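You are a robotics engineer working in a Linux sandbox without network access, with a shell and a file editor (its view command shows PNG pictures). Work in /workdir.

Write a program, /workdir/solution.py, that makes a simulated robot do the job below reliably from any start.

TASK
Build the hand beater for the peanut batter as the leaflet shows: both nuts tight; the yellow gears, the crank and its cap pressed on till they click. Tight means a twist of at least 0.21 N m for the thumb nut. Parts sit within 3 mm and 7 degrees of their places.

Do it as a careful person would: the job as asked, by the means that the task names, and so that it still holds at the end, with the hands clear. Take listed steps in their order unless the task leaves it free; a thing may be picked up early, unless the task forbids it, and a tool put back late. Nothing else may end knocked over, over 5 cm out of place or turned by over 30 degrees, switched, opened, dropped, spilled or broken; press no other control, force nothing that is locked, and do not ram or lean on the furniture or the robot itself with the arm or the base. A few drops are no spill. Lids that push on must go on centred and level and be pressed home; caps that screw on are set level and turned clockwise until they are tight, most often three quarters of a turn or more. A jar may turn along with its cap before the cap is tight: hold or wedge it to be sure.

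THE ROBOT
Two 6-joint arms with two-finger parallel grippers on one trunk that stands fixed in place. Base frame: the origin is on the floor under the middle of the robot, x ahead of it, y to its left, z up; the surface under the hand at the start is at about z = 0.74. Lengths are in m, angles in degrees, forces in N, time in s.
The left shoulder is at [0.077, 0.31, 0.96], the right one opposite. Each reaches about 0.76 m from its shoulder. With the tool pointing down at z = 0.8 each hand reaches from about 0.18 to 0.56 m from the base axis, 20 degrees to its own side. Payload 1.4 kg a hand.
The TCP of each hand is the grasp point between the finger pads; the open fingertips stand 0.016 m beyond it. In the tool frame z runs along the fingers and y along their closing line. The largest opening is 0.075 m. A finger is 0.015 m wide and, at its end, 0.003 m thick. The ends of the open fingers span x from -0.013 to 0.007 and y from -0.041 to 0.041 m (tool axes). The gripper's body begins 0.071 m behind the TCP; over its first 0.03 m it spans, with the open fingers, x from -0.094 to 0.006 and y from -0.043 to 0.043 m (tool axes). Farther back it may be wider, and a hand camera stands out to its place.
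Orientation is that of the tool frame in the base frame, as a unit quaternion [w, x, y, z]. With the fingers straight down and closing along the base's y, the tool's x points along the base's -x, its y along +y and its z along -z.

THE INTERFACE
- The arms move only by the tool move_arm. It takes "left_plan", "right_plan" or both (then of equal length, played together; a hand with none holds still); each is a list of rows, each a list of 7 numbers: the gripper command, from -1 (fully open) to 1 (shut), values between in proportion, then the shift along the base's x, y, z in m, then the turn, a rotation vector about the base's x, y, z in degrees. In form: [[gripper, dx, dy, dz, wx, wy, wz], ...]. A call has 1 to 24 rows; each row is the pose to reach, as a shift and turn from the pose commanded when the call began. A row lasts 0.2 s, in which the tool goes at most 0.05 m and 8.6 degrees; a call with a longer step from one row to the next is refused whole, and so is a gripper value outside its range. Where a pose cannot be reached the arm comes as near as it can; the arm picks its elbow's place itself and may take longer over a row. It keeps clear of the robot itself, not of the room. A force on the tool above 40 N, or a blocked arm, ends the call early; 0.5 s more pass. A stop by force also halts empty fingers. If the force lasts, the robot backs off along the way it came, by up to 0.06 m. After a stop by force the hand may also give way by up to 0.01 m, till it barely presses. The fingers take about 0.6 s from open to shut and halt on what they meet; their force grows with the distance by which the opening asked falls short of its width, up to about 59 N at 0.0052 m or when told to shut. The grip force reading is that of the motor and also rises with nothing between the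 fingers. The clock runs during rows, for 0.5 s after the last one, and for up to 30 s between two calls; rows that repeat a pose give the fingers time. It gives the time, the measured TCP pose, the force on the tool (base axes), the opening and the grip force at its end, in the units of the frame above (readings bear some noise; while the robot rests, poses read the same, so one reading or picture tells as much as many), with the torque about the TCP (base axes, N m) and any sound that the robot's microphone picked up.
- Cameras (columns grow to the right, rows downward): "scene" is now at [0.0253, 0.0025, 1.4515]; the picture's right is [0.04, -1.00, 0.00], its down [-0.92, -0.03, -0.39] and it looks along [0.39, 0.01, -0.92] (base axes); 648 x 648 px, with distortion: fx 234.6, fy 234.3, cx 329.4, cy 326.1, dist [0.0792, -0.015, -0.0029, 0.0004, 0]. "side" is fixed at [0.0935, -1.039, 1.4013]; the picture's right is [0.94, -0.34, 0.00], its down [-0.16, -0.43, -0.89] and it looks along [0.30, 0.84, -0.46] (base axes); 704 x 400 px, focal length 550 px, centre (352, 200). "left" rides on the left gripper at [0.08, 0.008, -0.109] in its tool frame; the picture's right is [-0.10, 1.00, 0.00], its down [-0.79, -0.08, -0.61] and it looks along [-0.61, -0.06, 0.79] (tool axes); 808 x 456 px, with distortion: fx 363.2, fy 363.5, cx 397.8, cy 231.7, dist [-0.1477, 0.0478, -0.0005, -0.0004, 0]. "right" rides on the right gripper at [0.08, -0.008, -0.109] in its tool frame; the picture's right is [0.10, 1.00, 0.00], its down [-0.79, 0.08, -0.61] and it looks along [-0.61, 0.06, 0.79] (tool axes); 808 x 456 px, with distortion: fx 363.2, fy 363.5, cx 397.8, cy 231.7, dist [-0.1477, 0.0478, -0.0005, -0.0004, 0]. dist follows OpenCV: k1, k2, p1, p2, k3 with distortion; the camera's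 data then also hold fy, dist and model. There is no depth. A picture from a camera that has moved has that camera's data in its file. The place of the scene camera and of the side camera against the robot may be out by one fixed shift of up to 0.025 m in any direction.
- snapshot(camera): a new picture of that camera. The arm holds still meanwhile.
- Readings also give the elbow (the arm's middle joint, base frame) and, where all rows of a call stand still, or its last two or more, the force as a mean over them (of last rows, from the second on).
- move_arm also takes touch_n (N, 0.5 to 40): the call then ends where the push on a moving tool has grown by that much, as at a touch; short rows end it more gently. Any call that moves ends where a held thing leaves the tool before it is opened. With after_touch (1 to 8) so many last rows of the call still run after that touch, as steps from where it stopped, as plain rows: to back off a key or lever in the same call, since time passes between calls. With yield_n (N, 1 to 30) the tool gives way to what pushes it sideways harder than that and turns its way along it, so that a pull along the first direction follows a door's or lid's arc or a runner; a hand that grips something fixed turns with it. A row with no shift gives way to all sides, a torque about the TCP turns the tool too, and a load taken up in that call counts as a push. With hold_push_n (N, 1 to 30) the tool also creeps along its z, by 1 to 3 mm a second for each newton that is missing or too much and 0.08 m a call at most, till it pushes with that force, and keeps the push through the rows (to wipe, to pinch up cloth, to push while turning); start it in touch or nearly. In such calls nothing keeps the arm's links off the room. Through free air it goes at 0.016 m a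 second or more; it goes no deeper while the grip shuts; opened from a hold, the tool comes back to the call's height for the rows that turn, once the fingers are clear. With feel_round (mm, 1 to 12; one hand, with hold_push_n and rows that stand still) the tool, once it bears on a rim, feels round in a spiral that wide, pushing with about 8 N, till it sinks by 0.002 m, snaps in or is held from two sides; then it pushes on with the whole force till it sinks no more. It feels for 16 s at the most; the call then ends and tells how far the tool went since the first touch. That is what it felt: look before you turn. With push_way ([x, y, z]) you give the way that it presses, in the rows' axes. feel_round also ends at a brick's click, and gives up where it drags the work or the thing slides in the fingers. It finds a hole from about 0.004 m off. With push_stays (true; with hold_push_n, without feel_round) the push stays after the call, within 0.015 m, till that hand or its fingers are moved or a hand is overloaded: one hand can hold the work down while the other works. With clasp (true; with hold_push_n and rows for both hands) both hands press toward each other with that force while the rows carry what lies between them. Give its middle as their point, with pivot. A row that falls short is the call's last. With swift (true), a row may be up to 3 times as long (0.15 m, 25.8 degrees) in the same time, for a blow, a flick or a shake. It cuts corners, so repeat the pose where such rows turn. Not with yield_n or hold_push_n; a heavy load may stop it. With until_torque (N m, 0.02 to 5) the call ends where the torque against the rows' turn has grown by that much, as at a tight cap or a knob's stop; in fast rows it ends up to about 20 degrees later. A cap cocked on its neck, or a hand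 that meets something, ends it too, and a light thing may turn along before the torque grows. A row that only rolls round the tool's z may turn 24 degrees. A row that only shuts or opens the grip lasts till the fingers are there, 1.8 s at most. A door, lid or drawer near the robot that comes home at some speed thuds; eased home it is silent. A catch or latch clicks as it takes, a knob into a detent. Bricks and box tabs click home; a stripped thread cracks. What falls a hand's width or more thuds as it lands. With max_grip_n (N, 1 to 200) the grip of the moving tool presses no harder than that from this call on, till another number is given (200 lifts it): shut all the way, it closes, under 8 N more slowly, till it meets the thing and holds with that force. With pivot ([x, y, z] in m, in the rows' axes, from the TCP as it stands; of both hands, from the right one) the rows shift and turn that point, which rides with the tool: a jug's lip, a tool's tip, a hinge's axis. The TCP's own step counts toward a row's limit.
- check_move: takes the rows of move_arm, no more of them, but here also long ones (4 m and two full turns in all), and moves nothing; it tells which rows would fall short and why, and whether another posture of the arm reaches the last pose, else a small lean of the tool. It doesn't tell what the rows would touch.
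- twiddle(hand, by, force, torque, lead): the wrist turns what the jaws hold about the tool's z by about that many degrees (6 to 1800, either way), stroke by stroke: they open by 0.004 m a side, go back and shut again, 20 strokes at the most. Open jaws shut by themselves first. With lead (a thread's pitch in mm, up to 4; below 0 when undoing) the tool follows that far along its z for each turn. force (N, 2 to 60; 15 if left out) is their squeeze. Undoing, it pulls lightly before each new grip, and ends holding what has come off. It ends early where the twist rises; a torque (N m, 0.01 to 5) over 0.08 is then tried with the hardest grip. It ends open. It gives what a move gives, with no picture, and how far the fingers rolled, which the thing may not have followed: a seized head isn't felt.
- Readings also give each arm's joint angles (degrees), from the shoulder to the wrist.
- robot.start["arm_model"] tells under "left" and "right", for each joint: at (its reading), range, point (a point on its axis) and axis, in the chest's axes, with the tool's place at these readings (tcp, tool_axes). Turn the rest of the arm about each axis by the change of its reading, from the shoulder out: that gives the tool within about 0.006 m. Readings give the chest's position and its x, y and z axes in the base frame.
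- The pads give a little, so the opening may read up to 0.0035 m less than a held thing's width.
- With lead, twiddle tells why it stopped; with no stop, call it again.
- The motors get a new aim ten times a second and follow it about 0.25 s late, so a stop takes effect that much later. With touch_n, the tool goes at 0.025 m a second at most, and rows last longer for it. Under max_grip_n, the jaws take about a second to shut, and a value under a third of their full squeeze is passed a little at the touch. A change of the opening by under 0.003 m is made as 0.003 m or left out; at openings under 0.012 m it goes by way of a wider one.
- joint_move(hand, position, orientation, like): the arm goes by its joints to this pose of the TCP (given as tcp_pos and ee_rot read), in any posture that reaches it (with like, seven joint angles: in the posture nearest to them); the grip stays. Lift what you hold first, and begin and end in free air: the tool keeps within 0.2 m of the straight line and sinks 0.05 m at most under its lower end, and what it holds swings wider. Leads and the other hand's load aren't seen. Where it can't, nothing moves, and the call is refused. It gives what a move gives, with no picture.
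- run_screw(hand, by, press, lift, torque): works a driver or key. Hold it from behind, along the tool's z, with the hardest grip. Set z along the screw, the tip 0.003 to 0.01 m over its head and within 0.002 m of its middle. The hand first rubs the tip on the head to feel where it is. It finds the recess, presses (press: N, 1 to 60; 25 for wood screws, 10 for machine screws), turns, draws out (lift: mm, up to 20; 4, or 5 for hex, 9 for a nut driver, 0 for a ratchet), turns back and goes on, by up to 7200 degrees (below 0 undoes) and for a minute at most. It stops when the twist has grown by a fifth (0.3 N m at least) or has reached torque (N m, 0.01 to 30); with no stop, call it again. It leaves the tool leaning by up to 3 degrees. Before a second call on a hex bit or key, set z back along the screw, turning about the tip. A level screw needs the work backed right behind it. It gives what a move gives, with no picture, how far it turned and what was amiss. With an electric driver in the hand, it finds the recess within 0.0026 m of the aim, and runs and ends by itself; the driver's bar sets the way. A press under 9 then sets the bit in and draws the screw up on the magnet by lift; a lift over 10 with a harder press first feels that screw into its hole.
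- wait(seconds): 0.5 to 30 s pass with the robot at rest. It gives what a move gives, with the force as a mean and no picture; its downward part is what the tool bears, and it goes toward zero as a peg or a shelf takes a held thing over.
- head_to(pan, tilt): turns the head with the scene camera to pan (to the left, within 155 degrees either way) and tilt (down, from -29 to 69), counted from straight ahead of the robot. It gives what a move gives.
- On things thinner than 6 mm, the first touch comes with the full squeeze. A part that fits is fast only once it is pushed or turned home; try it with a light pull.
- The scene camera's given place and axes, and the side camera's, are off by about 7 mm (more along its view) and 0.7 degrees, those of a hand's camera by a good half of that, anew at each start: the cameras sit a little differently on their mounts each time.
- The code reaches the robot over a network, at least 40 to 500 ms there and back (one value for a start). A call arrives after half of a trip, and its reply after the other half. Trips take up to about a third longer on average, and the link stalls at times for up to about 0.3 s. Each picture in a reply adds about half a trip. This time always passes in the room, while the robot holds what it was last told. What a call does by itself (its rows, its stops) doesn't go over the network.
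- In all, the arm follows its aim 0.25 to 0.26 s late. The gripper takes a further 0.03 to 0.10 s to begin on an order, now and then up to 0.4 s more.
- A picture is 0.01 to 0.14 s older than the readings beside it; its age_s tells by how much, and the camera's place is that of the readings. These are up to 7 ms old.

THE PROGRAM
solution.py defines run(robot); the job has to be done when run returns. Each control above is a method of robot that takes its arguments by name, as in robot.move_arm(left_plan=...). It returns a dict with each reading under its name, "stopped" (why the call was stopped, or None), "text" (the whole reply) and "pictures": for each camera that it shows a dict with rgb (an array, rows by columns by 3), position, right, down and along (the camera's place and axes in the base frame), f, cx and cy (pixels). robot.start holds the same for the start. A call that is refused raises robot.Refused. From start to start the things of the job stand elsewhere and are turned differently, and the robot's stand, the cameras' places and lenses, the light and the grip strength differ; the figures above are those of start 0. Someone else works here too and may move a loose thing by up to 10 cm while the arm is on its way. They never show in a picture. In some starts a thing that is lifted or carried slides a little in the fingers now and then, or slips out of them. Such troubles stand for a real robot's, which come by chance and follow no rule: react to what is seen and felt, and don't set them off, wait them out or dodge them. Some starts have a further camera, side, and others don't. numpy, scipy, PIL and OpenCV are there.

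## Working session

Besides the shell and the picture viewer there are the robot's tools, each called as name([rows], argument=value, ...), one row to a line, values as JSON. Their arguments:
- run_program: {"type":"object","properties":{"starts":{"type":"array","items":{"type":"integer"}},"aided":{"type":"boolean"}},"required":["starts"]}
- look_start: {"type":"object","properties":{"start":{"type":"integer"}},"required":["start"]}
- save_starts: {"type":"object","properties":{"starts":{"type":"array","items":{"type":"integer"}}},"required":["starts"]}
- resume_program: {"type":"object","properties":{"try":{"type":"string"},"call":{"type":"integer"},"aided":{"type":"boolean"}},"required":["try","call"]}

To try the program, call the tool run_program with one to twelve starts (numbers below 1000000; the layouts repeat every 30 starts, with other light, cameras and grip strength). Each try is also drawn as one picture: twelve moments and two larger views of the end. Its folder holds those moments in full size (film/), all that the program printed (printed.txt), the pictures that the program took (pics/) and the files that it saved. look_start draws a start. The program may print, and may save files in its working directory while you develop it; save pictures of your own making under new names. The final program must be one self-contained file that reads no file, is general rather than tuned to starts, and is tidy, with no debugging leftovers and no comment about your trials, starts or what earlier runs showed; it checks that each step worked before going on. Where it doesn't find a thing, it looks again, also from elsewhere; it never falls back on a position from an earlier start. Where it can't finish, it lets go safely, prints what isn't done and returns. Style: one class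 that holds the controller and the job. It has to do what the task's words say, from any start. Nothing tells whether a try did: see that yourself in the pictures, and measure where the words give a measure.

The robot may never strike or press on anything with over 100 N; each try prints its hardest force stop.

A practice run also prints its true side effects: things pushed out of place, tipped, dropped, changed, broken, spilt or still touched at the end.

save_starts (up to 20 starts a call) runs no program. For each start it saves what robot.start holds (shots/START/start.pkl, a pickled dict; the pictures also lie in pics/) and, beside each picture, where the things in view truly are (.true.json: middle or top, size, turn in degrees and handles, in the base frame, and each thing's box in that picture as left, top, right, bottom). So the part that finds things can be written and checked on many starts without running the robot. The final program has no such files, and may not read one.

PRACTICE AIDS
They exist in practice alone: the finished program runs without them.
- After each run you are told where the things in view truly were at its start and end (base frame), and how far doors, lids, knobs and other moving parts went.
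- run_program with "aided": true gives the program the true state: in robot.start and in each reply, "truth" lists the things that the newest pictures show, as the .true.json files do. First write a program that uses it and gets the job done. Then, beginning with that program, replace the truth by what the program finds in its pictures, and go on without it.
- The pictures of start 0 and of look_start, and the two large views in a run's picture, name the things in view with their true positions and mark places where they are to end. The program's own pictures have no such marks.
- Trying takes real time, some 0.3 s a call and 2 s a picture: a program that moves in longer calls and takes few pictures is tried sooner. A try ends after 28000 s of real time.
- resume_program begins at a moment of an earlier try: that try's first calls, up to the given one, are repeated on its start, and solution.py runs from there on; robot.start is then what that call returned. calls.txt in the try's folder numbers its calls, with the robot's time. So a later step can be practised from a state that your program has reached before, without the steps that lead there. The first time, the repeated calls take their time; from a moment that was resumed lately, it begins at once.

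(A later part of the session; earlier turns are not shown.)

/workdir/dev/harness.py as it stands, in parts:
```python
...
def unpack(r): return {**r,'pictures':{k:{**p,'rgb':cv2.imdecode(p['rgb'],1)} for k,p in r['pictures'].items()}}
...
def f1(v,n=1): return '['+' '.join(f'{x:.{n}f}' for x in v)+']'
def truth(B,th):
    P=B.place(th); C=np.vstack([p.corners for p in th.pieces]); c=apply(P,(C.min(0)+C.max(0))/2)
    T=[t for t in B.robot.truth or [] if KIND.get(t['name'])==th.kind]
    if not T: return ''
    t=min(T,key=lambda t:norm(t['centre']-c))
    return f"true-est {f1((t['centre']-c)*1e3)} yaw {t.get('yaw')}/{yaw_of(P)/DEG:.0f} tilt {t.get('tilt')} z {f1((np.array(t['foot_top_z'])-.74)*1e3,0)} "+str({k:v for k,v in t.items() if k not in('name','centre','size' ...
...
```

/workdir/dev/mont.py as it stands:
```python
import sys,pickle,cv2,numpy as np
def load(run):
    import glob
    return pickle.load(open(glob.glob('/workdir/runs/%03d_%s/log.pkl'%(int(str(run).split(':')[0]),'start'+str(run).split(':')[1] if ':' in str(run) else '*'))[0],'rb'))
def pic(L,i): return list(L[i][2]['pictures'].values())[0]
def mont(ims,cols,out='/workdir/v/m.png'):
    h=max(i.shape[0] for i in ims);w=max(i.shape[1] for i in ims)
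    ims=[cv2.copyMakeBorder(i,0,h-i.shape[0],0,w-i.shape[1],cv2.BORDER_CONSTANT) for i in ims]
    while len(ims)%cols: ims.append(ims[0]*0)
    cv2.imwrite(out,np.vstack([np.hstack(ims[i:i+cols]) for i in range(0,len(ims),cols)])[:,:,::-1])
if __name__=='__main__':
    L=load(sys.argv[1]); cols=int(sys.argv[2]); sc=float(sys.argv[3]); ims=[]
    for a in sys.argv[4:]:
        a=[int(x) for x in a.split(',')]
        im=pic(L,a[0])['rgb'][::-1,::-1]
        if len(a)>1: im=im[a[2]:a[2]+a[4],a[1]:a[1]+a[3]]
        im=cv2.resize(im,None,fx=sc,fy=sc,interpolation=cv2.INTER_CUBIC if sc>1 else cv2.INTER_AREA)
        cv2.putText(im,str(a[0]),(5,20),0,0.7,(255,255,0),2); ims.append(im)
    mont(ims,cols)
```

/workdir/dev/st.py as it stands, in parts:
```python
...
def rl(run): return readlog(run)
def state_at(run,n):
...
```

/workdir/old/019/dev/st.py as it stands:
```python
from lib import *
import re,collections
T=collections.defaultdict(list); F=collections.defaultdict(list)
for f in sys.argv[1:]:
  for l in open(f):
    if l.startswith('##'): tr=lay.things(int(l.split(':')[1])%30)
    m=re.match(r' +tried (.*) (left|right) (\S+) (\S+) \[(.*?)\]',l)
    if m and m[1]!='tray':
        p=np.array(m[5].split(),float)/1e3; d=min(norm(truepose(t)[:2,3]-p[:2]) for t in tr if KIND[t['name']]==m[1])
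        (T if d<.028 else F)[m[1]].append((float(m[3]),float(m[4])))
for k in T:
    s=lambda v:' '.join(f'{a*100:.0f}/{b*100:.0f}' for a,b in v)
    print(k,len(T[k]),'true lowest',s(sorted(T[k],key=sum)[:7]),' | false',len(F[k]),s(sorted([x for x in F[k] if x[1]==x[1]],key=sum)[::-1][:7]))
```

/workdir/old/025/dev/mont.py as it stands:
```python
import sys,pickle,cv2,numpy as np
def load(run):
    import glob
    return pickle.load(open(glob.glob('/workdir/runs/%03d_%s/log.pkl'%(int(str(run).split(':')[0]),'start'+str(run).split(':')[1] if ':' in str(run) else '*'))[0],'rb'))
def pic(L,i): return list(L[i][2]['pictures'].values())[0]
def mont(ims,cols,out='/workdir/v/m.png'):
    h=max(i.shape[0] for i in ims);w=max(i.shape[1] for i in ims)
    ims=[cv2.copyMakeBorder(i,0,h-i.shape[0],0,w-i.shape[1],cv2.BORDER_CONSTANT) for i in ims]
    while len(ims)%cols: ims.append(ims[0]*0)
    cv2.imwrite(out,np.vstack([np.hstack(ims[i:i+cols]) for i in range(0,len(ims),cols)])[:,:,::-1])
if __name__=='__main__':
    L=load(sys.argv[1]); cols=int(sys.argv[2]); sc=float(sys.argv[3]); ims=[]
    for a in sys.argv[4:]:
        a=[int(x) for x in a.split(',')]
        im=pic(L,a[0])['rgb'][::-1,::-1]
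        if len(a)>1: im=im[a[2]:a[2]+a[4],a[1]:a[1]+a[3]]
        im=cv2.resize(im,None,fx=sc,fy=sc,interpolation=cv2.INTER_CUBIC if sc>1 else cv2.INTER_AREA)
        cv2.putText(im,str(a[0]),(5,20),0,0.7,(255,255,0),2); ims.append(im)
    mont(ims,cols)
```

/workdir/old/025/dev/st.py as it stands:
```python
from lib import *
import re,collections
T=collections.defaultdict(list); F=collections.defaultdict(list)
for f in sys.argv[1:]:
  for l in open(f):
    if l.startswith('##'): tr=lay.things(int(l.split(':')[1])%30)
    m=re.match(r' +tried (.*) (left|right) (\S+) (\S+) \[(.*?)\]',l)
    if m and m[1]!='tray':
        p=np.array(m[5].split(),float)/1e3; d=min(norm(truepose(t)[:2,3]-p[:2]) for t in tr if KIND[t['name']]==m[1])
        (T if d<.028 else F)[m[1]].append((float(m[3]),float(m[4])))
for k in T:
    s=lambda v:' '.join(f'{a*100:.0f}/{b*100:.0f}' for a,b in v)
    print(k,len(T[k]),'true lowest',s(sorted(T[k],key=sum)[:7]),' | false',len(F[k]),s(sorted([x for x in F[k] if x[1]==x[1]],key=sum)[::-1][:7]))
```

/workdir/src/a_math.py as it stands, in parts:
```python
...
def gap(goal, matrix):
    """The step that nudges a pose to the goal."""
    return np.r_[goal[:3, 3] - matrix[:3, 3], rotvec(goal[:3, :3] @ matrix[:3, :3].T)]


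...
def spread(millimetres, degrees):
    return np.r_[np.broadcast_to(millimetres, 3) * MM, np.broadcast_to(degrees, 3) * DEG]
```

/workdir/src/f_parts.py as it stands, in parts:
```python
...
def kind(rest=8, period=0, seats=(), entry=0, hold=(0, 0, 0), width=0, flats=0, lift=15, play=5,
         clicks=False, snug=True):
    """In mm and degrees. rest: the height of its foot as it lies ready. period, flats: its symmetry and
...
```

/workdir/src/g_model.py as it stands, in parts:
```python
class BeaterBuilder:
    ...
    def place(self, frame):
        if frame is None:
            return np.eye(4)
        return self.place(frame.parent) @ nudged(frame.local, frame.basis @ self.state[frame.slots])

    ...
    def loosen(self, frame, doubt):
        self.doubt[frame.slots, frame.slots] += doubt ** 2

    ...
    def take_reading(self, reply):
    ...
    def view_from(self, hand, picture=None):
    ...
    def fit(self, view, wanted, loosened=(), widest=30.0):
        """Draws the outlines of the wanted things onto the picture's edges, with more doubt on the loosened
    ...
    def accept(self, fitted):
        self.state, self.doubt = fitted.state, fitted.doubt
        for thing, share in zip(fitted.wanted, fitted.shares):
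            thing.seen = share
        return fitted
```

```bash
cd /workdir; grep -nE "whisk" runs/036_start323/out.txt | cut -c1-170 | head -50
```

```text
22:   tried whisk left 0.75 0.61 [624 338 816] true-est [-14.1 -2.1 -0.0] yaw -91.0/-91 tilt cpu43
23:   tried whisk left 0.60 0.34 [626 272 816] true-est [-17.0 -0.7 -0.0] yaw -91.0/-92 tilt cpu44
24:   tried whisk left 0.47 0.28 [636 270 816] true-est [-26.5 0.5 0.0] yaw -91.0/-89 tilt 0 cpu44
25:   tried whisk right 0.45 0.25 [577 -109 816] true-est [31.8 379.7 -0.0] yaw -91.0/-90 tilt cpu44
26:   tried whisk right 0.44 0.30 [582 -143 816] true-est [27.3 414.4 0.0] yaw -91.0/-90 tilt  cpu44
27:   tried whisk right 0.44 0.21 [583 -131 816] true-est [26.1 401.9 0.0] yaw -91.0/-90 tilt  cpu44
33:   tried whisk right 0.51 0.35 [649 -105 816] true-est [-39.5 376.3 -0.0] yaw -91.0/-89 til cpu46
34:   tried whisk right 0.46 0.34 [607 -124 816] true-est [1.9 395.0 -0.0] yaw -91.0/-90 tilt  cpu46
35:   tried whisk right 0.45 0.22 [606 -143 816] true-est [2.6 414.5 -0.0] yaw -91.0/-90 tilt  cpu46
201:   tried whisk right 0.50 0.33 [586 -174 816] true-est [22.8 445.4 0.0] yaw -91.0/-91 tilt  cpu83
202:   tried whisk right 0.47 0.31 [588 -209 816] true-est [21.1 480.4 0.0] yaw -91.0/-90 tilt  cpu83
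208:   tried whisk right 0.75 0.36 [636 288 816] true-est [-27.1 -17.4 0.0] yaw -91.0/-90 tilt cpu85
209:   tried whisk right 0.55 0.34 [637 289 816] true-est [-27.5 -17.8 0.0] yaw -91.0/-90 tilt cpu85
210:   tried whisk right 0.49 0.39 [636 289 816] true-est [-26.7 -18.0 0.0] yaw -91.0/-89 tilt cpu85
211:   plan whisk left 1.47 [ 30.   0.  -0. -30.]
224:  >145 held whisk [0.5 -0.1 0.1 -0.0 -0.6 0.1] true-est [-10.9 -2.6 0.7] yaw -92.0/-92 tilt 2 z [80 167] 
230:  >149 off whisk [0.2 1.7 68.8 1.8 1.2 -0.2] true-est [-10.5 -1.4 -0.3] yaw -122.0/-122 tilt 2 z [90 178] 
234:  >152 off whisk [-0.5 0.5 64.3 0.9 0.1 -0.5] true-est [-10.2 -1.9 -0.8] yaw -122.0/-123 tilt 1 z [86 173] 
238:  >155 down whisk [-0.6 -0.6 -0.7 -0.0 -0.1 -0.0] 
243:  >159 off whisk [-0.3 0.1 0.9 -0.3 0.4 -0.2] true-est [-10.2 -2.0 -0.4] yaw -122.0/-122 tilt 1 z [23 110] 
247:  >162 free 0.65 whisk [0.3 -0.1 -0.4 0.2 -0.1 -0.1] true-est [-10.1 -2.0 -0.0] yaw -122.0/-122 tilt 0 z [22 108] 
254:   tried whisk left 0.59 0.33 [633 271 816] true-est [-24.0 -0.5 -0.0] yaw -91.0/-89 tilt cpu96
255:   tried whisk left 0.49 0.34 [634 271 816] true-est [-24.8 -0.0 -0.0] yaw -91.0/-89 tilt cpu96
256:   tried whisk right 0.46 0.16 [557 -103 816] true-est [-70.2 143.5 10.0] yaw -122.0/-91 ti cpu96
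257:   tried whisk right 0.45 0.31 [584 -158 816] true-est [-97.2 198.0 10.0] yaw -122.0/-91 ti cpu96
258:   tried whisk right 0.45 0.32 [582 -146 816] true-est [-94.7 185.9 10.0] yaw -122.0/-91 ti cpu96
259:   tried whisk right 0.45 0.30 [582 -129 816] true-est [-94.9 168.7 10.0] yaw -122.0/-89 ti cpu96
265:   tried whisk right 0.48 0.35 [647 -105 816] true-est [-159.5 145.4 10.0] yaw -122.0/-89 t cpu97
266:   tried whisk right 0.46 0.30 [605 -124 816] true-est [-118.2 164.0 10.0] yaw -122.0/-90 t cpu97
267:   tried whisk left 0.44 0.27 [633 265 816] true-est [-24.0 6.3 -0.0] yaw -91.0/-90 tilt  cpu97
268:   tried whisk right 0.44 0.26 [605 -142 816] true-est [-117.9 182.0 10.0] yaw -122.0/-91 t cpu97
274:   tried whisk left 0.45 0.20 [591 398 816] true-est [18.2 -126.9 -0.0] yaw -91.0/-91 til cpu99
275:   tried whisk right 0.48 0.33 [585 -174 816] true-est [-97.8 214.3 10.0] yaw -122.0/-90 ti cpu99
281:   tried whisk right 0.76 0.38 [637 289 816] true-est [-28.0 -18.3 0.0] yaw -91.0/-90 tilt cpu101
282:   tried whisk right 0.49 0.39 [629 -71 816] true-est [-141.9 110.8 10.0] yaw -122.0/-90 t cpu101
283:   tried whisk right 0.58 0.38 [637 289 816] true-est [-28.3 -18.5 0.0] yaw -91.0/-90 tilt cpu101
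284:   tried whisk right 0.51 0.38 [637 289 816] true-est [-27.8 -18.4 -0.0] yaw -91.0/-90 til cpu101
290:   tried whisk left 0.58 0.29 [632 272 816] true-est [-22.6 -1.1 0.0] yaw -91.0/-89 tilt  cpu103
291:   tried whisk right 0.52 0.33 [580 -134 816] true-est [-93.2 173.6 10.0] yaw -122.0/-90 ti cpu103
292:   tried whisk right 0.49 0.26 [576 -103 816] true-est [-88.5 143.5 10.0] yaw -122.0/-90 ti cpu103
293:   tried whisk left 0.48 0.30 [654 271 816] true-est [-44.7 -0.4 0.0] yaw -91.0/-90 tilt  cpu103
294:   tried whisk right 0.45 0.27 [582 -158 816] true-est [-94.6 197.7 10.0] yaw -122.0/-91 ti cpu103
295:   tried whisk right 0.45 0.37 [658 -91 816] true-est [-171.4 130.7 10.0] yaw -122.0/-91 t cpu103
301:   tried whisk right 0.47 0.30 [605 -129 816] true-est [-117.6 169.4 10.0] yaw -122.0/-89 t cpu105
302:   tried whisk right 0.47 0.36 [646 -105 816] true-est [-159.1 145.1 10.0] yaw -122.0/-89 t cpu105
308:   tried whisk left 0.48 0.21 [588 400 816] true-est [21.3 -128.6 -0.0] yaw -91.0/-90 til cpu106
309:Setback: the whisk is nowhere to be seen
316:   tried whisk right 0.74 0.56 [621 276 816] true-est [-12.0 -4.5 0.0] yaw -91.0/-90 tilt  cpu108
322:   plan whisk left 1.47 [ 30.   0.  -0. -15.]
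339:  >222 held whisk [0.0 -0.1 0.0 0.3 -0.7 0.1] true-est [-11.4 -3.0 -0.6] yaw -92.0/-91 tilt 2 z [81 168] 
```

```bash
cd /workdir; sed -n 248,322p runs/036_start323/out.txt | grep -E "fit left" | cut -c1-100; ls runs/036_start323/o | sort -n | sed -n 55,85p | tr '\n' ' '; cat dev/st.py; cat dev/mo.py
```

```text
   #167 fit left 0.62/0.62 sta57 dec74 bow58 sle49 sle67 whi73
   #172 fit left 0.63/0.63 sta56 dec75 bow70 sle62 sle48 whi71
   #177 fit left 0.60/0.61 sta45 dec72 bow53 sle53 whi71
   #182 fit left 0.63/0.63 sta61 dec73 bow71 sle59 sle61 whi63
   #187 fit left 0.63/0.63 sta57 dec74 bow63 sle48 sle65 whi74
   #192 fit left 0.63/0.63 sta54 dec75 bow68 sle56 sle50 whi70
   #197 fit left 0.61/0.61 sta46 dec72 bow57 sle59 whi70
   #203 fit left 0.63/0.63 sta62 dec74 bow70 sle62 sle58 whi70
   #208 fit left 0.63/0.63 sta58 dec76 bow64 sle52 sle64 whi72
140.jpg 142.jpg 145.jpg 148.jpg 149.jpg 151.jpg 152.jpg 158.jpg 159.jpg 161.jpg 162.jpg 166.jpg 167.jpg 168.jpg 171.jpg 172.jpg 173.jpg 176.jpg 177.jpg 178.jpg 181.jpg 182.jpg 183.jpg 186.jpg 187.jpg 188.jpg 191.jpg 192.jpg 193.jpg 196.jpg 197.jpg from harness import *
import io,re
@cache
def rl(run): return readlog(run)
def state_at(run,n):
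    L=rl(run); a,b=run.split(':'); txt=open('/workdir/runs/%03d_start%s/out.txt'%(int(a),b)).read()
    c=max(int(x) for x in re.findall(r'== CK \S+ call (\d+)',txt) if int(x)<=n)
    out=sys.stdout; sys.stdout=io.StringIO(); B=restore(Rec(start=unpack(L[c][2]),truth=None)); sys.stdout=out; views={}
    for t in B.kit: t.pieces=kit_shapes()[t.kind] if t not in B.things else t.pieces
    for t in B.kit: t.pieces=kit_shapes()[t.kind] if t.kind=='cap' else t.pieces
    for t in list(B.things):
        if t.parent in B.hands: B.things.remove(t); t.parent=None
    for i in range(c+1,n+1):
        name,kw,r=L[i]; B.robot.n=i
        if r.get('truth'): B.robot.truth=r['truth']
        if name!='snapshot': B.take_reading(r)
        elif kw['camera']!='scene':
            k=kw['camera']; views[k]=B.view_from(getattr(B,k),unpack(r)['pictures'][k]); B.accept(B.fit(views[k],B.things+B.left.fingers+B.right.fingers))
    return B,views
import sys; sys.path.insert(0,'/workdir/dev')
from mont import *
mont([cv2.resize(cv2.imread(f)[:,:,::-1],None,fx=float(sys.argv[2]),fy=float(sys.argv[2]),interpolation=cv2.INTER_AREA) for f in sys.argv[3:]],int(sys.argv[1]))
```

```bash
cd /workdir; P=runs/036_start323/o; Q=runs/036_start329/o; python dev/mo.py 2 0.85 $P/167.jpg $P/172.jpg $P/177.jpg $P/182.jpg $Q/179.jpg $Q/181.jpg
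```

```text
(no output)
```

View /workdir/v/m.png

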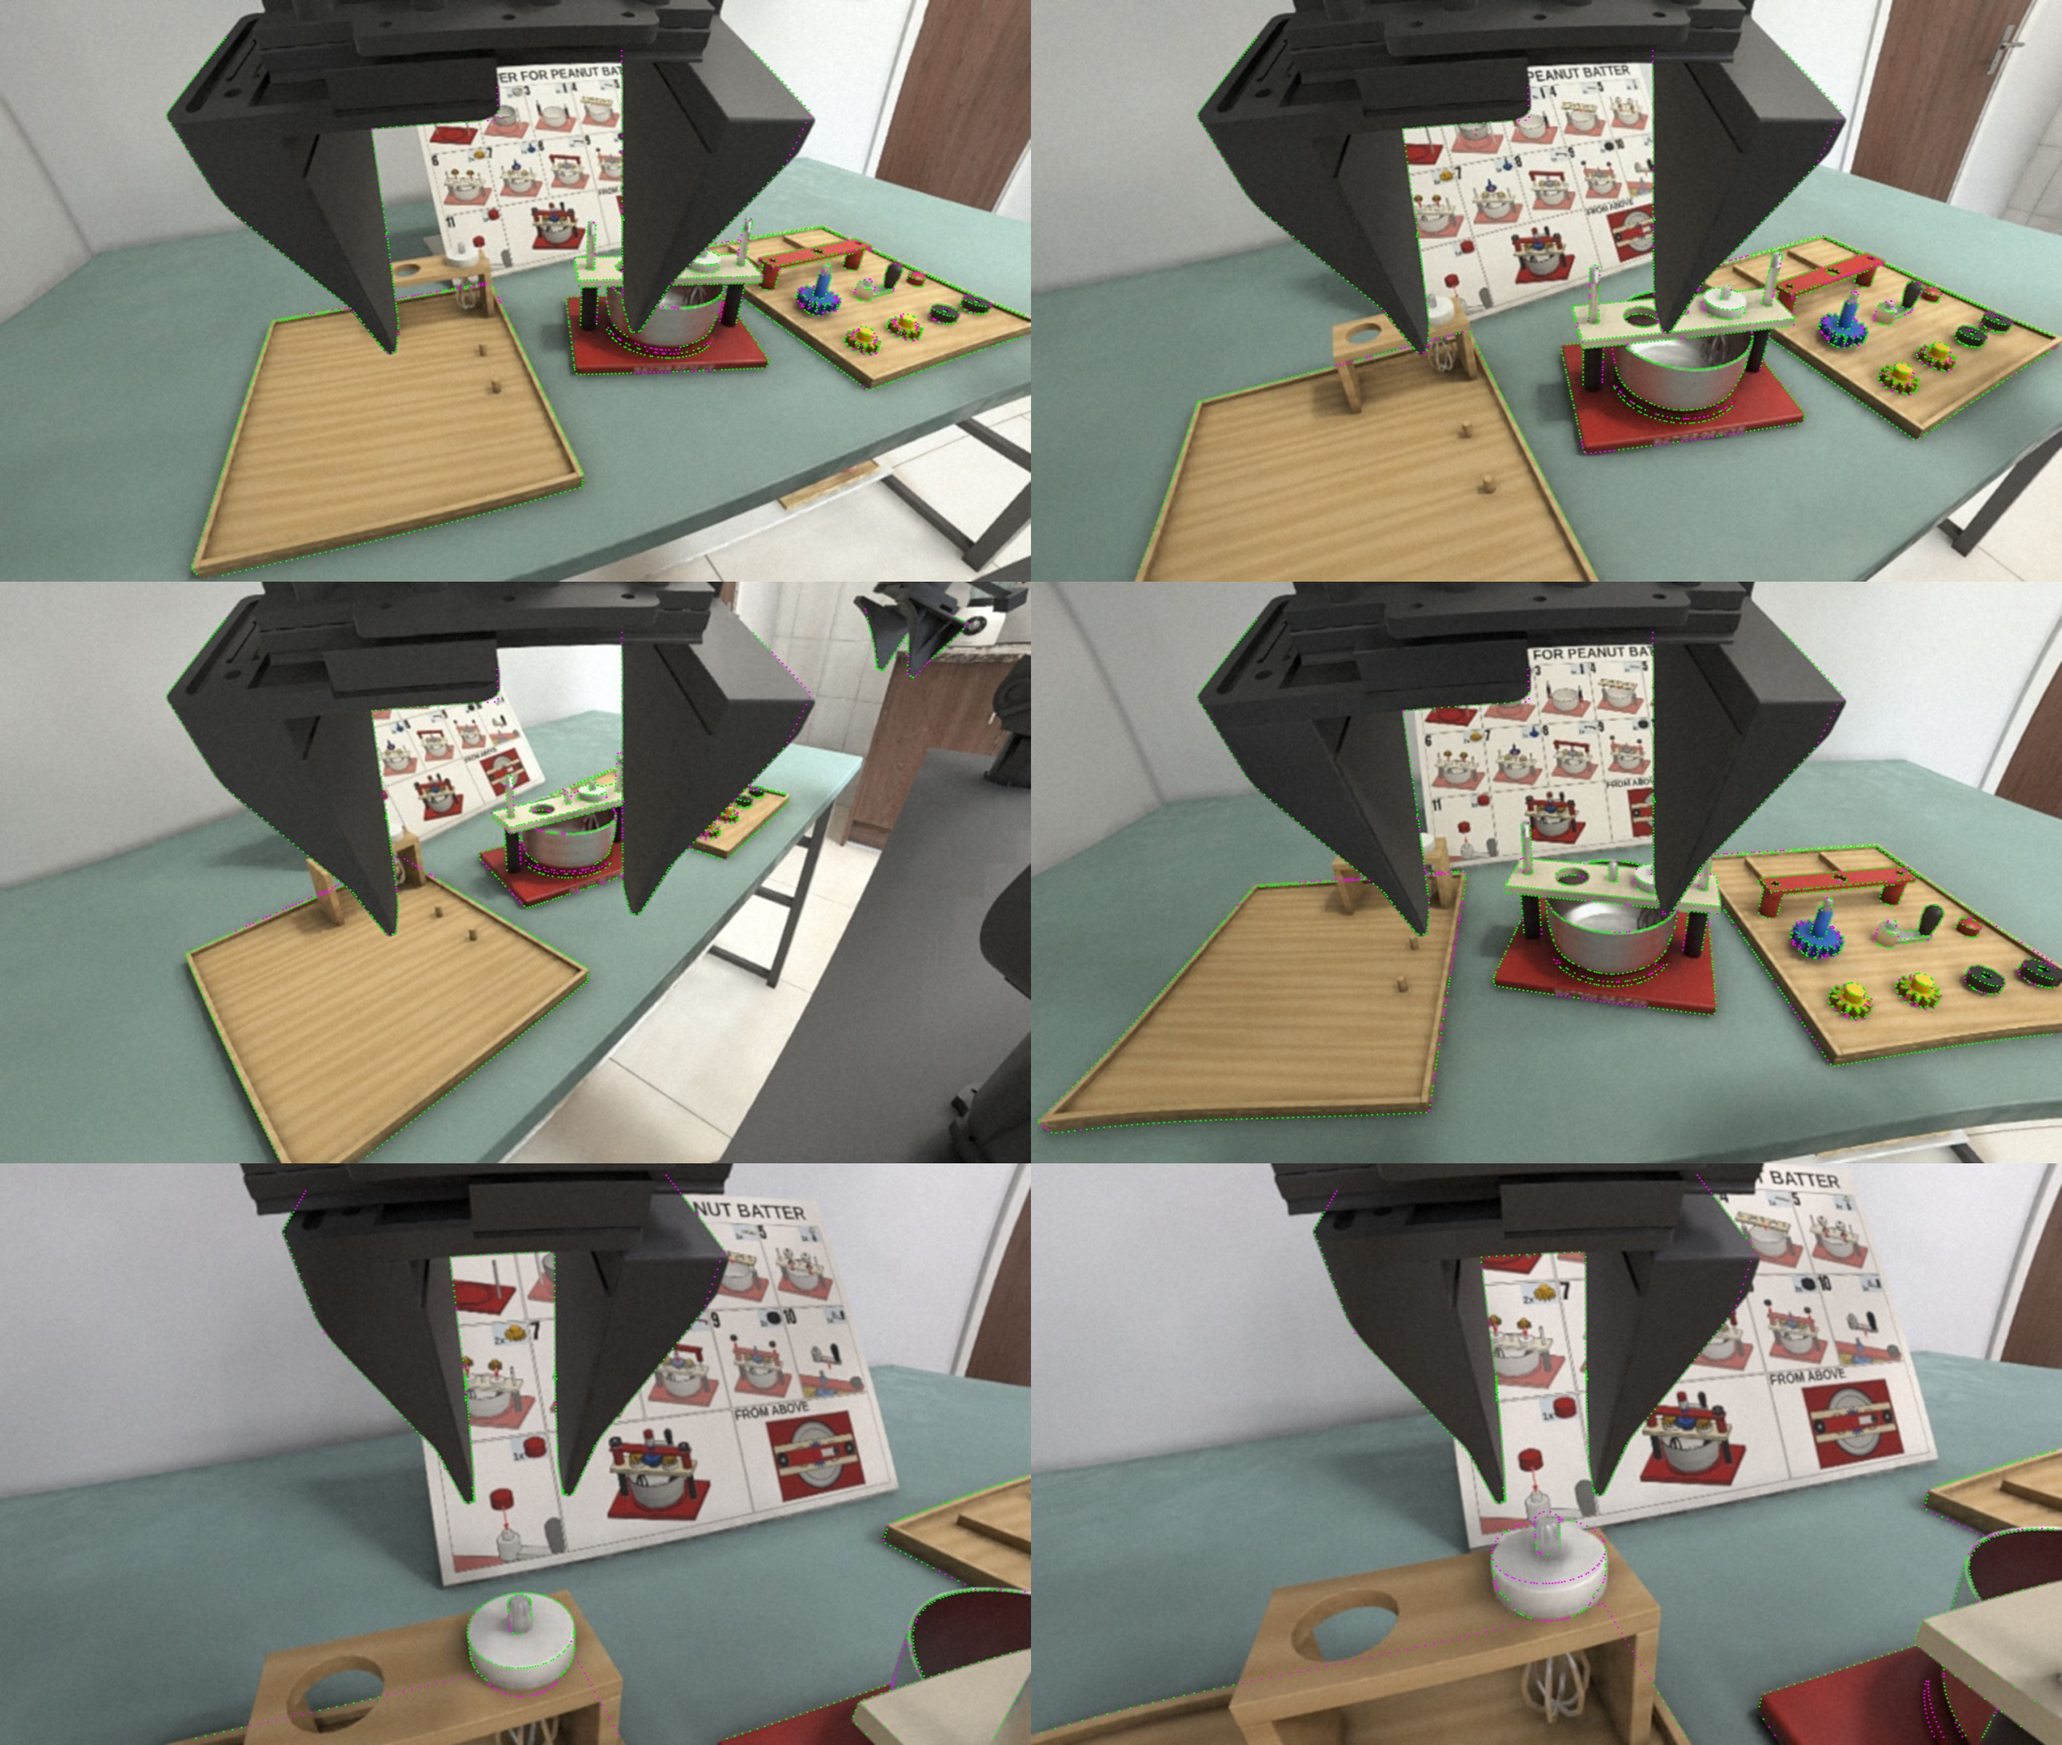

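```bash
cd /workdir; cat > solution.py <<'E'
def run(robot):
    s=robot.start
    print(s["text"])
    for c in ("left","right"):
        r=robot.snapshot(camera=c)
        print([(t["name"],t.get("centre"),t.get("tilt")) for t in r.get("truth",[]) if "whisk" in t["name"]])
    r=robot.move_arm(left_plan=[[1,0,0,0,0,0,0]]*2)
    print(r["text"])
    robot.snapshot(camera="left"); robot.snapshot(camera="right"); robot.snapshot(camera="side")
E
```

```text
(no output)
```

resume_program(try="035_start310", call=180, aided=true)

```text
start 310: the program ran to its end; ended at 306 s after 6 calls; force stops 0; side effects: beat whisk1 is still touched; picture: runs/037_start310/film.png
truly, at the start (base frame, m): beater stand middle [0.451, 0.059, 0.808], turned -90.0 degrees; beater bowl middle [0.372, 0.383, 0.778], turned -90.0 degrees; gear deck middle [0.558, -0.193, 0.771], turned -90.0 degrees; spacer sleeve middle [0.468, 0.279, 0.781], turned -90.0 degrees; beater whisk middle [0.558, 0.344, 0.795], turned -90.0 degrees; spacer sleeve middle [0.408, 0.278, 0.781], turned -90.0 degrees; beater whisk middle [0.558, 0.279, 0.795], turned -90.0 degrees; large gear middle [0.414, -0.129, 0.778], turned -90.0 degrees; gear bridge middle [0.483, -0.193, 0.767], turned -90.0 degrees; small gear middle [0.339, -0.119, 0.758], turned -90.0 degrees; thumb nut middle [0.34, -0.259, 0.755], turned -90.0 degrees; small gear middle [0.34, -0.189, 0.758], turned -90.0 degrees; thumb nut middle [0.341, -0.319, 0.755], turned -90.0 degrees; beater crank middle [0.415, -0.237, 0.767], turned -90.0 degrees; hub cap middle [0.416, -0.319, 0.755], turned -90.0 degrees; gear tray middle [0.45, -0.214, 0.749], turned -90.0 degrees
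truly, at the end (base frame, m): beater stand middle [0.451, 0.059, 0.808], turned -90.0 degrees; beater bowl middle [0.451, 0.06, 0.782], turned -134.0 degrees; gear deck middle [0.451, 0.059, 0.831], turned -90.0 degrees; spacer sleeve middle [0.451, 0.14, 0.785], turned -165.0 degrees; beater whisk middle [0.452, 0.021, 0.805], turned -119.0 degrees; spacer sleeve middle [0.451, -0.02, 0.785], turned -164.0 degrees; beater whisk middle [0.559, 0.279, 0.795], turned -84.0 degrees; large gear middle [0.414, -0.129, 0.778], turned -90.0 degrees; gear bridge middle [0.483, -0.193, 0.767], turned -90.0 degrees; small gear middle [0.339, -0.119, 0.758], turned -90.0 degrees; thumb nut middle [0.34, -0.259, 0.755], turned -90.0 degrees; small gear middle [0.34, -0.189, 0.758], turned -90.0 degrees; thumb nut middle [0.341, -0.319, 0.755], turned -90.0 degrees; beater crank middle [0.415, -0.237, 0.767], turned -90.0 degrees; hub cap middle [0.416, -0.319, 0.755], turned -90.0 degrees; whisk tray middle [0.448, 0.378, 0.778], turned -90.0 degrees
clock: 303.9
left_tcp_pos: [0.5675, 0.2768, 0.8388]
left_ee_rot: [0.199, -0.003, 0.98, 0.001]
left_ft_force: [-5.5, -0.2, 6.3]
left_ft_torque: [-0.01, 0.06, -0.08]
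left_opening: 0.026
left_finger_force: 0.1
left_joint angles: [2.8, 46.4, 0.0, 72.3, 38.4, 91.2, 2.8]
left_elbow: [0.271, 0.2901, 1.1421]
right_tcp_pos: [0.3768, -0.0956, 0.9595]
right_ee_rot: [0.316, -0.444, 0.815, 0.196]
right_ft_force: [0.1, 0.3, 1.0]
right_ft_torque: [0.0, 0.02, 0.02]
right_opening: 0.075
right_finger_force: 0.0
right_joint angles: [25.2, -1.0, 0.0, 117.4, 25.6, 66.6, -23.8]
right_elbow: [0.074, -0.293, 1.2243]
left joints allow a turn about the tool's z of: [120.0, -110.0]
chest position: [-0.0003, -0.0001, 0.96]
chest axes: [[1.0, 0.0, 0.0002], [0.0, 1.0, 0.0], [-0.0002, 0.0, 1.0]]
head pan, tilt: [6.1, 58.2]
[('beater whisk', [0.452, 0.021, 0.805], 0), ('beater whisk', [0.559, 0.278, 0.795], 0), ('whisk tray', [0.448, 0.378, 0.778], 0)]
[('beater whisk', [0.452, 0.021, 0.805], 0), ('beater whisk', [0.559, 0.278, 0.795], 0), ('whisk tray', [0.448, 0.378, 0.778], 0)]
clock: 305.6
left_tcp_pos: [0.5693, 0.2752, 0.8388]
left_ee_rot: [0.203, -0.003, 0.979, -0.003]
left_ft_force: [-3.5, 0.2, 4.8]
left_mean force: [-3.6, 0.64, 4.59]
left_ft_torque: [0.02, 0.14, -0.04]
left_opening: 0.0
left_finger_force: 39.3
left_joint angles: [2.9, 46.4, 0.0, 72.3, 37.9, 90.9, 3.0]
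left_elbow: [0.2711, 0.2889, 1.1422]
right_tcp_pos: [0.3768, -0.0956, 0.9595]
right_ee_rot: [0.316, -0.444, 0.815, 0.196]
right_ft_force: [-0.3, 1.1, -0.2]
right_mean force: [0.87, 0.52, -0.17]
right_ft_torque: [0.02, -0.02, 0.0]
right_opening: 0.075
right_finger_force: 0.2
right_joint angles: [25.2, -1.0, 0.0, 117.4, 25.6, 66.6, -23.8]
right_elbow: [0.074, -0.293, 1.2243]
left joints allow a turn about the tool's z of: [120.0, -110.0]
chest position: [-0.0003, -0.0001, 0.96]
chest axes: [[1.0, 0.0, 0.0001], [0.0, 1.0, 0.0], [-0.0001, 0.0, 1.0]]
head pan, tilt: [6.1, 58.2]
```

```bash
cd /workdir; cp old/035/solution.py solution.py; ls runs/037_start310/pics/*.png | tail -6; python - <<'E'
import cv2,glob,numpy as np
f=sorted(glob.glob('/workdir/runs/037_start310/pics/*_left.png'))[-2:]
f+=['/workdir/runs/035_start310/pics/%s_left.png'%n for n in ('191','193','268','279')]
ims=[cv2.resize(cv2.imread(x)[60:300,270:530][::-1,::-1],None,fx=1.8,fy=1.8,interpolation=cv2.INTER_CUBIC) for x in f]
cv2.imwrite('/workdir/v/m.png',np.vstack([np.hstack(ims[:3]),np.hstack(ims[3:])]))
E
```

```text
runs/037_start310/pics/211_left.png
runs/037_start310/pics/212_right.png
runs/037_start310/pics/214_left.png
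runs/037_start310/pics/215_right.png
runs/037_start310/pics/216_side.png
```

View /workdir/v/m.png

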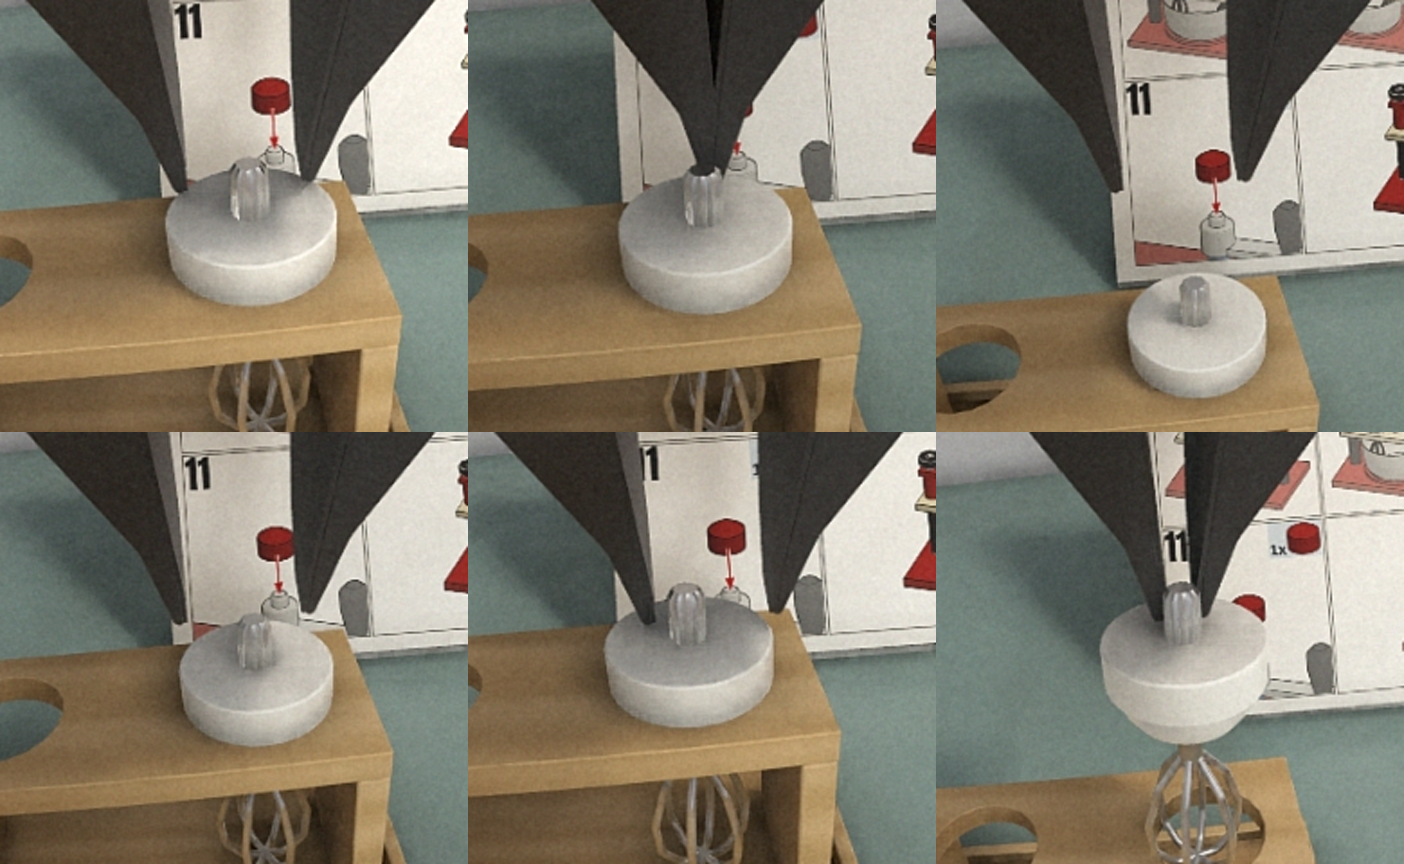

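```bash
cd /workdir/dev; grep -n "def truth" -A14 harness.py | cut -c1-220; grep -n "def note" -A10 harness.py | cut -c1-220; cat > w1.py <<'E'
from st import *
L=rl('36:329')
for skip in ((),('tray',)):
    B,v=state_at('36:329',178)
    W=[t for t in B.things if t.kind=='whisk' and t.parent is None][0]
    print('skip',skip,B.truth(W))
    B.things=[t for t in B.things if t.kind not in skip]
    for i in range(179,186):
        name,kw,r=L[i]; B.robot.n=i
        if r.get('truth'): B.robot.truth=r['truth']
        if name!='snapshot': B.take_reading(r); continue
        view=B.view_from(B.left,unpack(r)['pictures']['left']); B.loosen(W,spread([2,2,0],[0,0,3]))
        wanted=B.things+B.left.fingers+B.right.fingers; h0=B.place(B.left)
        f=[B.fit(view,wanted,[(B.left,spread(5,1.2)*j)]) for j in (0,1)]
        for x in f: print(i,round(x.share,2),[(t.kind[:3],round(s,2),int((x.line.owner==k).sum())) for k,(t,s) in enumerate(zip(wanted,x.shares)) if s==s])
        B.accept(f[1] if f[1].share>f[0].share+.03 else f[0]); print('   ',B.truth(W)[:40],'hand moved',f1(gap(B.place(B.left),h0)/spread(1,1)))
        p,m=[B.fit(view,[W],[(W,spread([6,6,2],[0,0,7])*j)]) for j in (0,1)]; print('   alone',round(p.share,2),round(m.share,2),f1((m.state-B.state)[W.slots]/spread(1,1)))
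E
python - < w1.py
```

```text
66:def truth(B,th):
67-    P=B.place(th); C=np.vstack([p.corners for p in th.pieces]); c=apply(P,(C.min(0)+C.max(0))/2)
68-    T=[t for t in B.robot.truth or [] if KIND.get(t['name'])==th.kind]
69-    if not T: return ''
70-    t=min(T,key=lambda t:norm(t['centre']-c))
71-    return f"true-est {f1((t['centre']-c)*1e3)} yaw {t.get('yaw')}/{yaw_of(P)/DEG:.0f} tilt {t.get('tilt')} z {f1((np.array(t['foot_top_z'])-.74)*1e3,0)} "+str({k:v for k,v in t.items() if k not in('name','centre','si
72-def note(B,a,b):
73-    c=b if B.state is b.state else a
74-    if not hasattr(c,'view'): return
75-    view=c.view
76-    print(f'   #{B.robot.n} fit',view.camera.parent.name if view.camera.parent else 'scene',f'{a.share:.2f}/{b.share:.2f}'+' JOLT'*(c is b),' '.join(f'{w.kind[:3]}{x*100:.0f}' for w,x in zip(c.wanted,c.shares) if x==x
77-    view.line,view.trust=c.line,c.trust
78-    os.makedirs('o',exist_ok=True); cv2.imwrite(f'o/{B.robot.n}.jpg',draw(view,2,view.camera.parent is not None)[:,:,::-1],[cv2.IMWRITE_JPEG_QUALITY,80])
79-def tried(B,th,f,score,view):
80-    x=B.state; B.state=f.state
72:def note(B,a,b):
73-    c=b if B.state is b.state else a
74-    if not hasattr(c,'view'): return
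75-    view=c.view
76-    print(f'   #{B.robot.n} fit',view.camera.parent.name if view.camera.parent else 'scene',f'{a.share:.2f}/{b.share:.2f}'+' JOLT'*(c is b),' '.join(f'{w.kind[:3]}{x*100:.0f}' for w,x in zip(c.wanted,c.shares) if x==x
77-    view.line,view.trust=c.line,c.trust
78-    os.makedirs('o',exist_ok=True); cv2.imwrite(f'o/{B.robot.n}.jpg',draw(view,2,view.camera.parent is not None)[:,:,::-1],[cv2.IMWRITE_JPEG_QUALITY,80])
79-def tried(B,th,f,score,view):
80-    x=B.state; B.state=f.state
81-    print('   tried',th.kind,view.camera.parent.name if view.camera.parent else 'scene',f'{score:.2f} {f.share:.2f}',f1(B.place(th)[:3,3]*1e3,0),B.truth(th)[:45],f'cpu{time.process_time():.0f}'); B.state=x
82-BeaterBuilder.tried=tried
skip () true-est [-14.1 -0.3 -0.0] yaw -93.0/-94 tilt 0 z [12 98] 
179 0.6 [('sta', np.float64(0.79), 34), ('tra', np.float64(0.67), 59), ('tra', np.float64(0.24), 47), ('dec', np.float64(0.81), 29), ('bow', np.float64(0.53), 99), ('whi', np.float64(0.64), 155), ('fin', np.float64(0.71), 133), ('fin', np.float64(0.71), 155)]
179 0.62 [('sta', np.float64(0.78), 35), ('tra', np.float64(0.69), 58), ('tra', np.float64(0.26), 47), ('dec', np.float64(0.83), 29), ('bow', np.float64(0.57), 100), ('whi', np.float64(0.64), 155), ('fin', np.float64(0.71), 133), ('fin', np.float64(0.71), 155)]
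    true-est [-14.1 -0.1 0.0] yaw -93.0/-93  hand moved [0.2 0.2 0.3 0.1 0.1 0.3]
   alone 0.64 0.64 [0.4 -0.1 -0.4 0.0 -0.0 -0.4]
181 0.45 [('sta', np.float64(0.45), 60), ('tra', np.float64(0.66), 51), ('tra', np.float64(0.28), 74), ('dec', np.float64(0.8), 34), ('bow', np.float64(0.58), 94), ('whi', np.float64(0.3), 152), ('fin', np.float64(0.69), 133), ('fin', np.float64(0.72), 155)]
181 0.45 [('sta', np.float64(0.49), 61), ('tra', np.float64(0.65), 51), ('tra', np.float64(0.28), 74), ('dec', np.float64(0.8), 34), ('bow', np.float64(0.54), 94), ('whi', np.float64(0.3), 151), ('fin', np.float64(0.69), 133), ('fin', np.float64(0.72), 155)]
    true-est [-17.7 0.9 -0.0] yaw -93.0/-95  hand moved [0.2 -0.3 0.2 -0.1 0.0 -0.0]
   alone 0.3 0.3 [-0.5 0.3 0.7 0.0 0.0 5.3]
185 0.44 [('sta', np.float64(0.43), 86), ('tra', np.float64(0.64), 46), ('tra', np.float64(0.47), 78), ('dec', np.float64(0.77), 27), ('bow', np.float64(0.61), 87), ('sle', np.float64(0.56), 24), ('whi', np.float64(0.21), 151), ('fin', np.float64(0.67), 133), ('fin', np.float64(0.69), 155)]
185 0.46 [('sta', np.float64(0.44), 86), ('tra', np.float64(0.66), 47), ('tra', np.float64(0.48), 77), ('dec', np.float64(0.77), 27), ('bow', np.float64(0.64), 88), ('sle', np.float64(0.55), 24), ('whi', np.float64(0.21), 150), ('fin', np.float64(0.67), 133), ('fin', np.float64(0.69), 155)]
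    true-est [-20.1 1.5 -0.0] yaw -93.0/-96  hand moved [-0.1 -0.1 -0.2 -0.1 -0.0 -0.1]
   alone 0.21 0.28 [6.6 -2.3 -5.5 0.0 0.0 5.1]
skip ('tray',) true-est [-14.1 -0.3 -0.0] yaw -93.0/-94 tilt 0 z [12 98] 
179 0.69 [('sta', np.float64(0.79), 34), ('dec', np.float64(0.83), 30), ('bow', np.float64(0.69), 100), ('whi', np.float64(0.65), 155), ('fin', np.float64(0.71), 133), ('fin', np.float64(0.71), 155)]
179 0.69 [('sta', np.float64(0.79), 34), ('dec', np.float64(0.83), 30), ('bow', np.float64(0.66), 100), ('whi', np.float64(0.65), 155), ('fin', np.float64(0.71), 133), ('fin', np.float64(0.71), 155)]
    true-est [-14.4 0.2 -0.0] yaw -93.0/-94  hand moved [0.4 0.2 0.5 -0.1 0.1 0.1]
   alone 0.64 0.64 [0.2 -0.0 -0.2 -0.0 -0.0 -0.5]
181 0.48 [('sta', np.float64(0.39), 61), ('dec', np.float64(0.8), 35), ('bow', np.float64(0.68), 95), ('whi', np.float64(0.3), 152), ('fin', np.float64(0.69), 133), ('fin', np.float64(0.72), 155)]
181 0.48 [('sta', np.float64(0.4), 61), ('dec', np.float64(0.8), 34), ('bow', np.float64(0.68), 95), ('whi', np.float64(0.31), 151), ('fin', np.float64(0.69), 133), ('fin', np.float64(0.72), 155)]
    true-est [-17.9 1.2 -0.0] yaw -93.0/-95  hand moved [0.2 -0.6 0.0 -0.1 0.0 -0.0]
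   alone 0.31 0.32 [-0.7 0.2 0.8 0.0 0.0 -8.2]
185 0.41 [('sta', np.float64(0.37), 88), ('dec', np.float64(0.77), 27), ('bow', np.float64(0.66), 87), ('sle', np.float64(0.55), 24), ('whi', np.float64(0.2), 150), ('fin', np.float64(0.67), 133), ('fin', np.float64(0.69), 155)]
185 0.42 [('sta', np.float64(0.37), 87), ('dec', np.float64(0.77), 27), ('bow', np.float64(0.67), 88), ('sle', np.float64(0.55), 24), ('whi', np.float64(0.22), 148), ('fin', np.float64(0.67), 133), ('fin', np.float64(0.69), 155)]
    true-est [-20.1 1.6 -0.0] yaw -93.0/-95  hand moved [-0.1 -0.2 -0.3 -0.0 0.0 -0.1]
   alone 0.22 0.27 [6.9 -2.5 -5.6 0.0 0.0 4.0]
```

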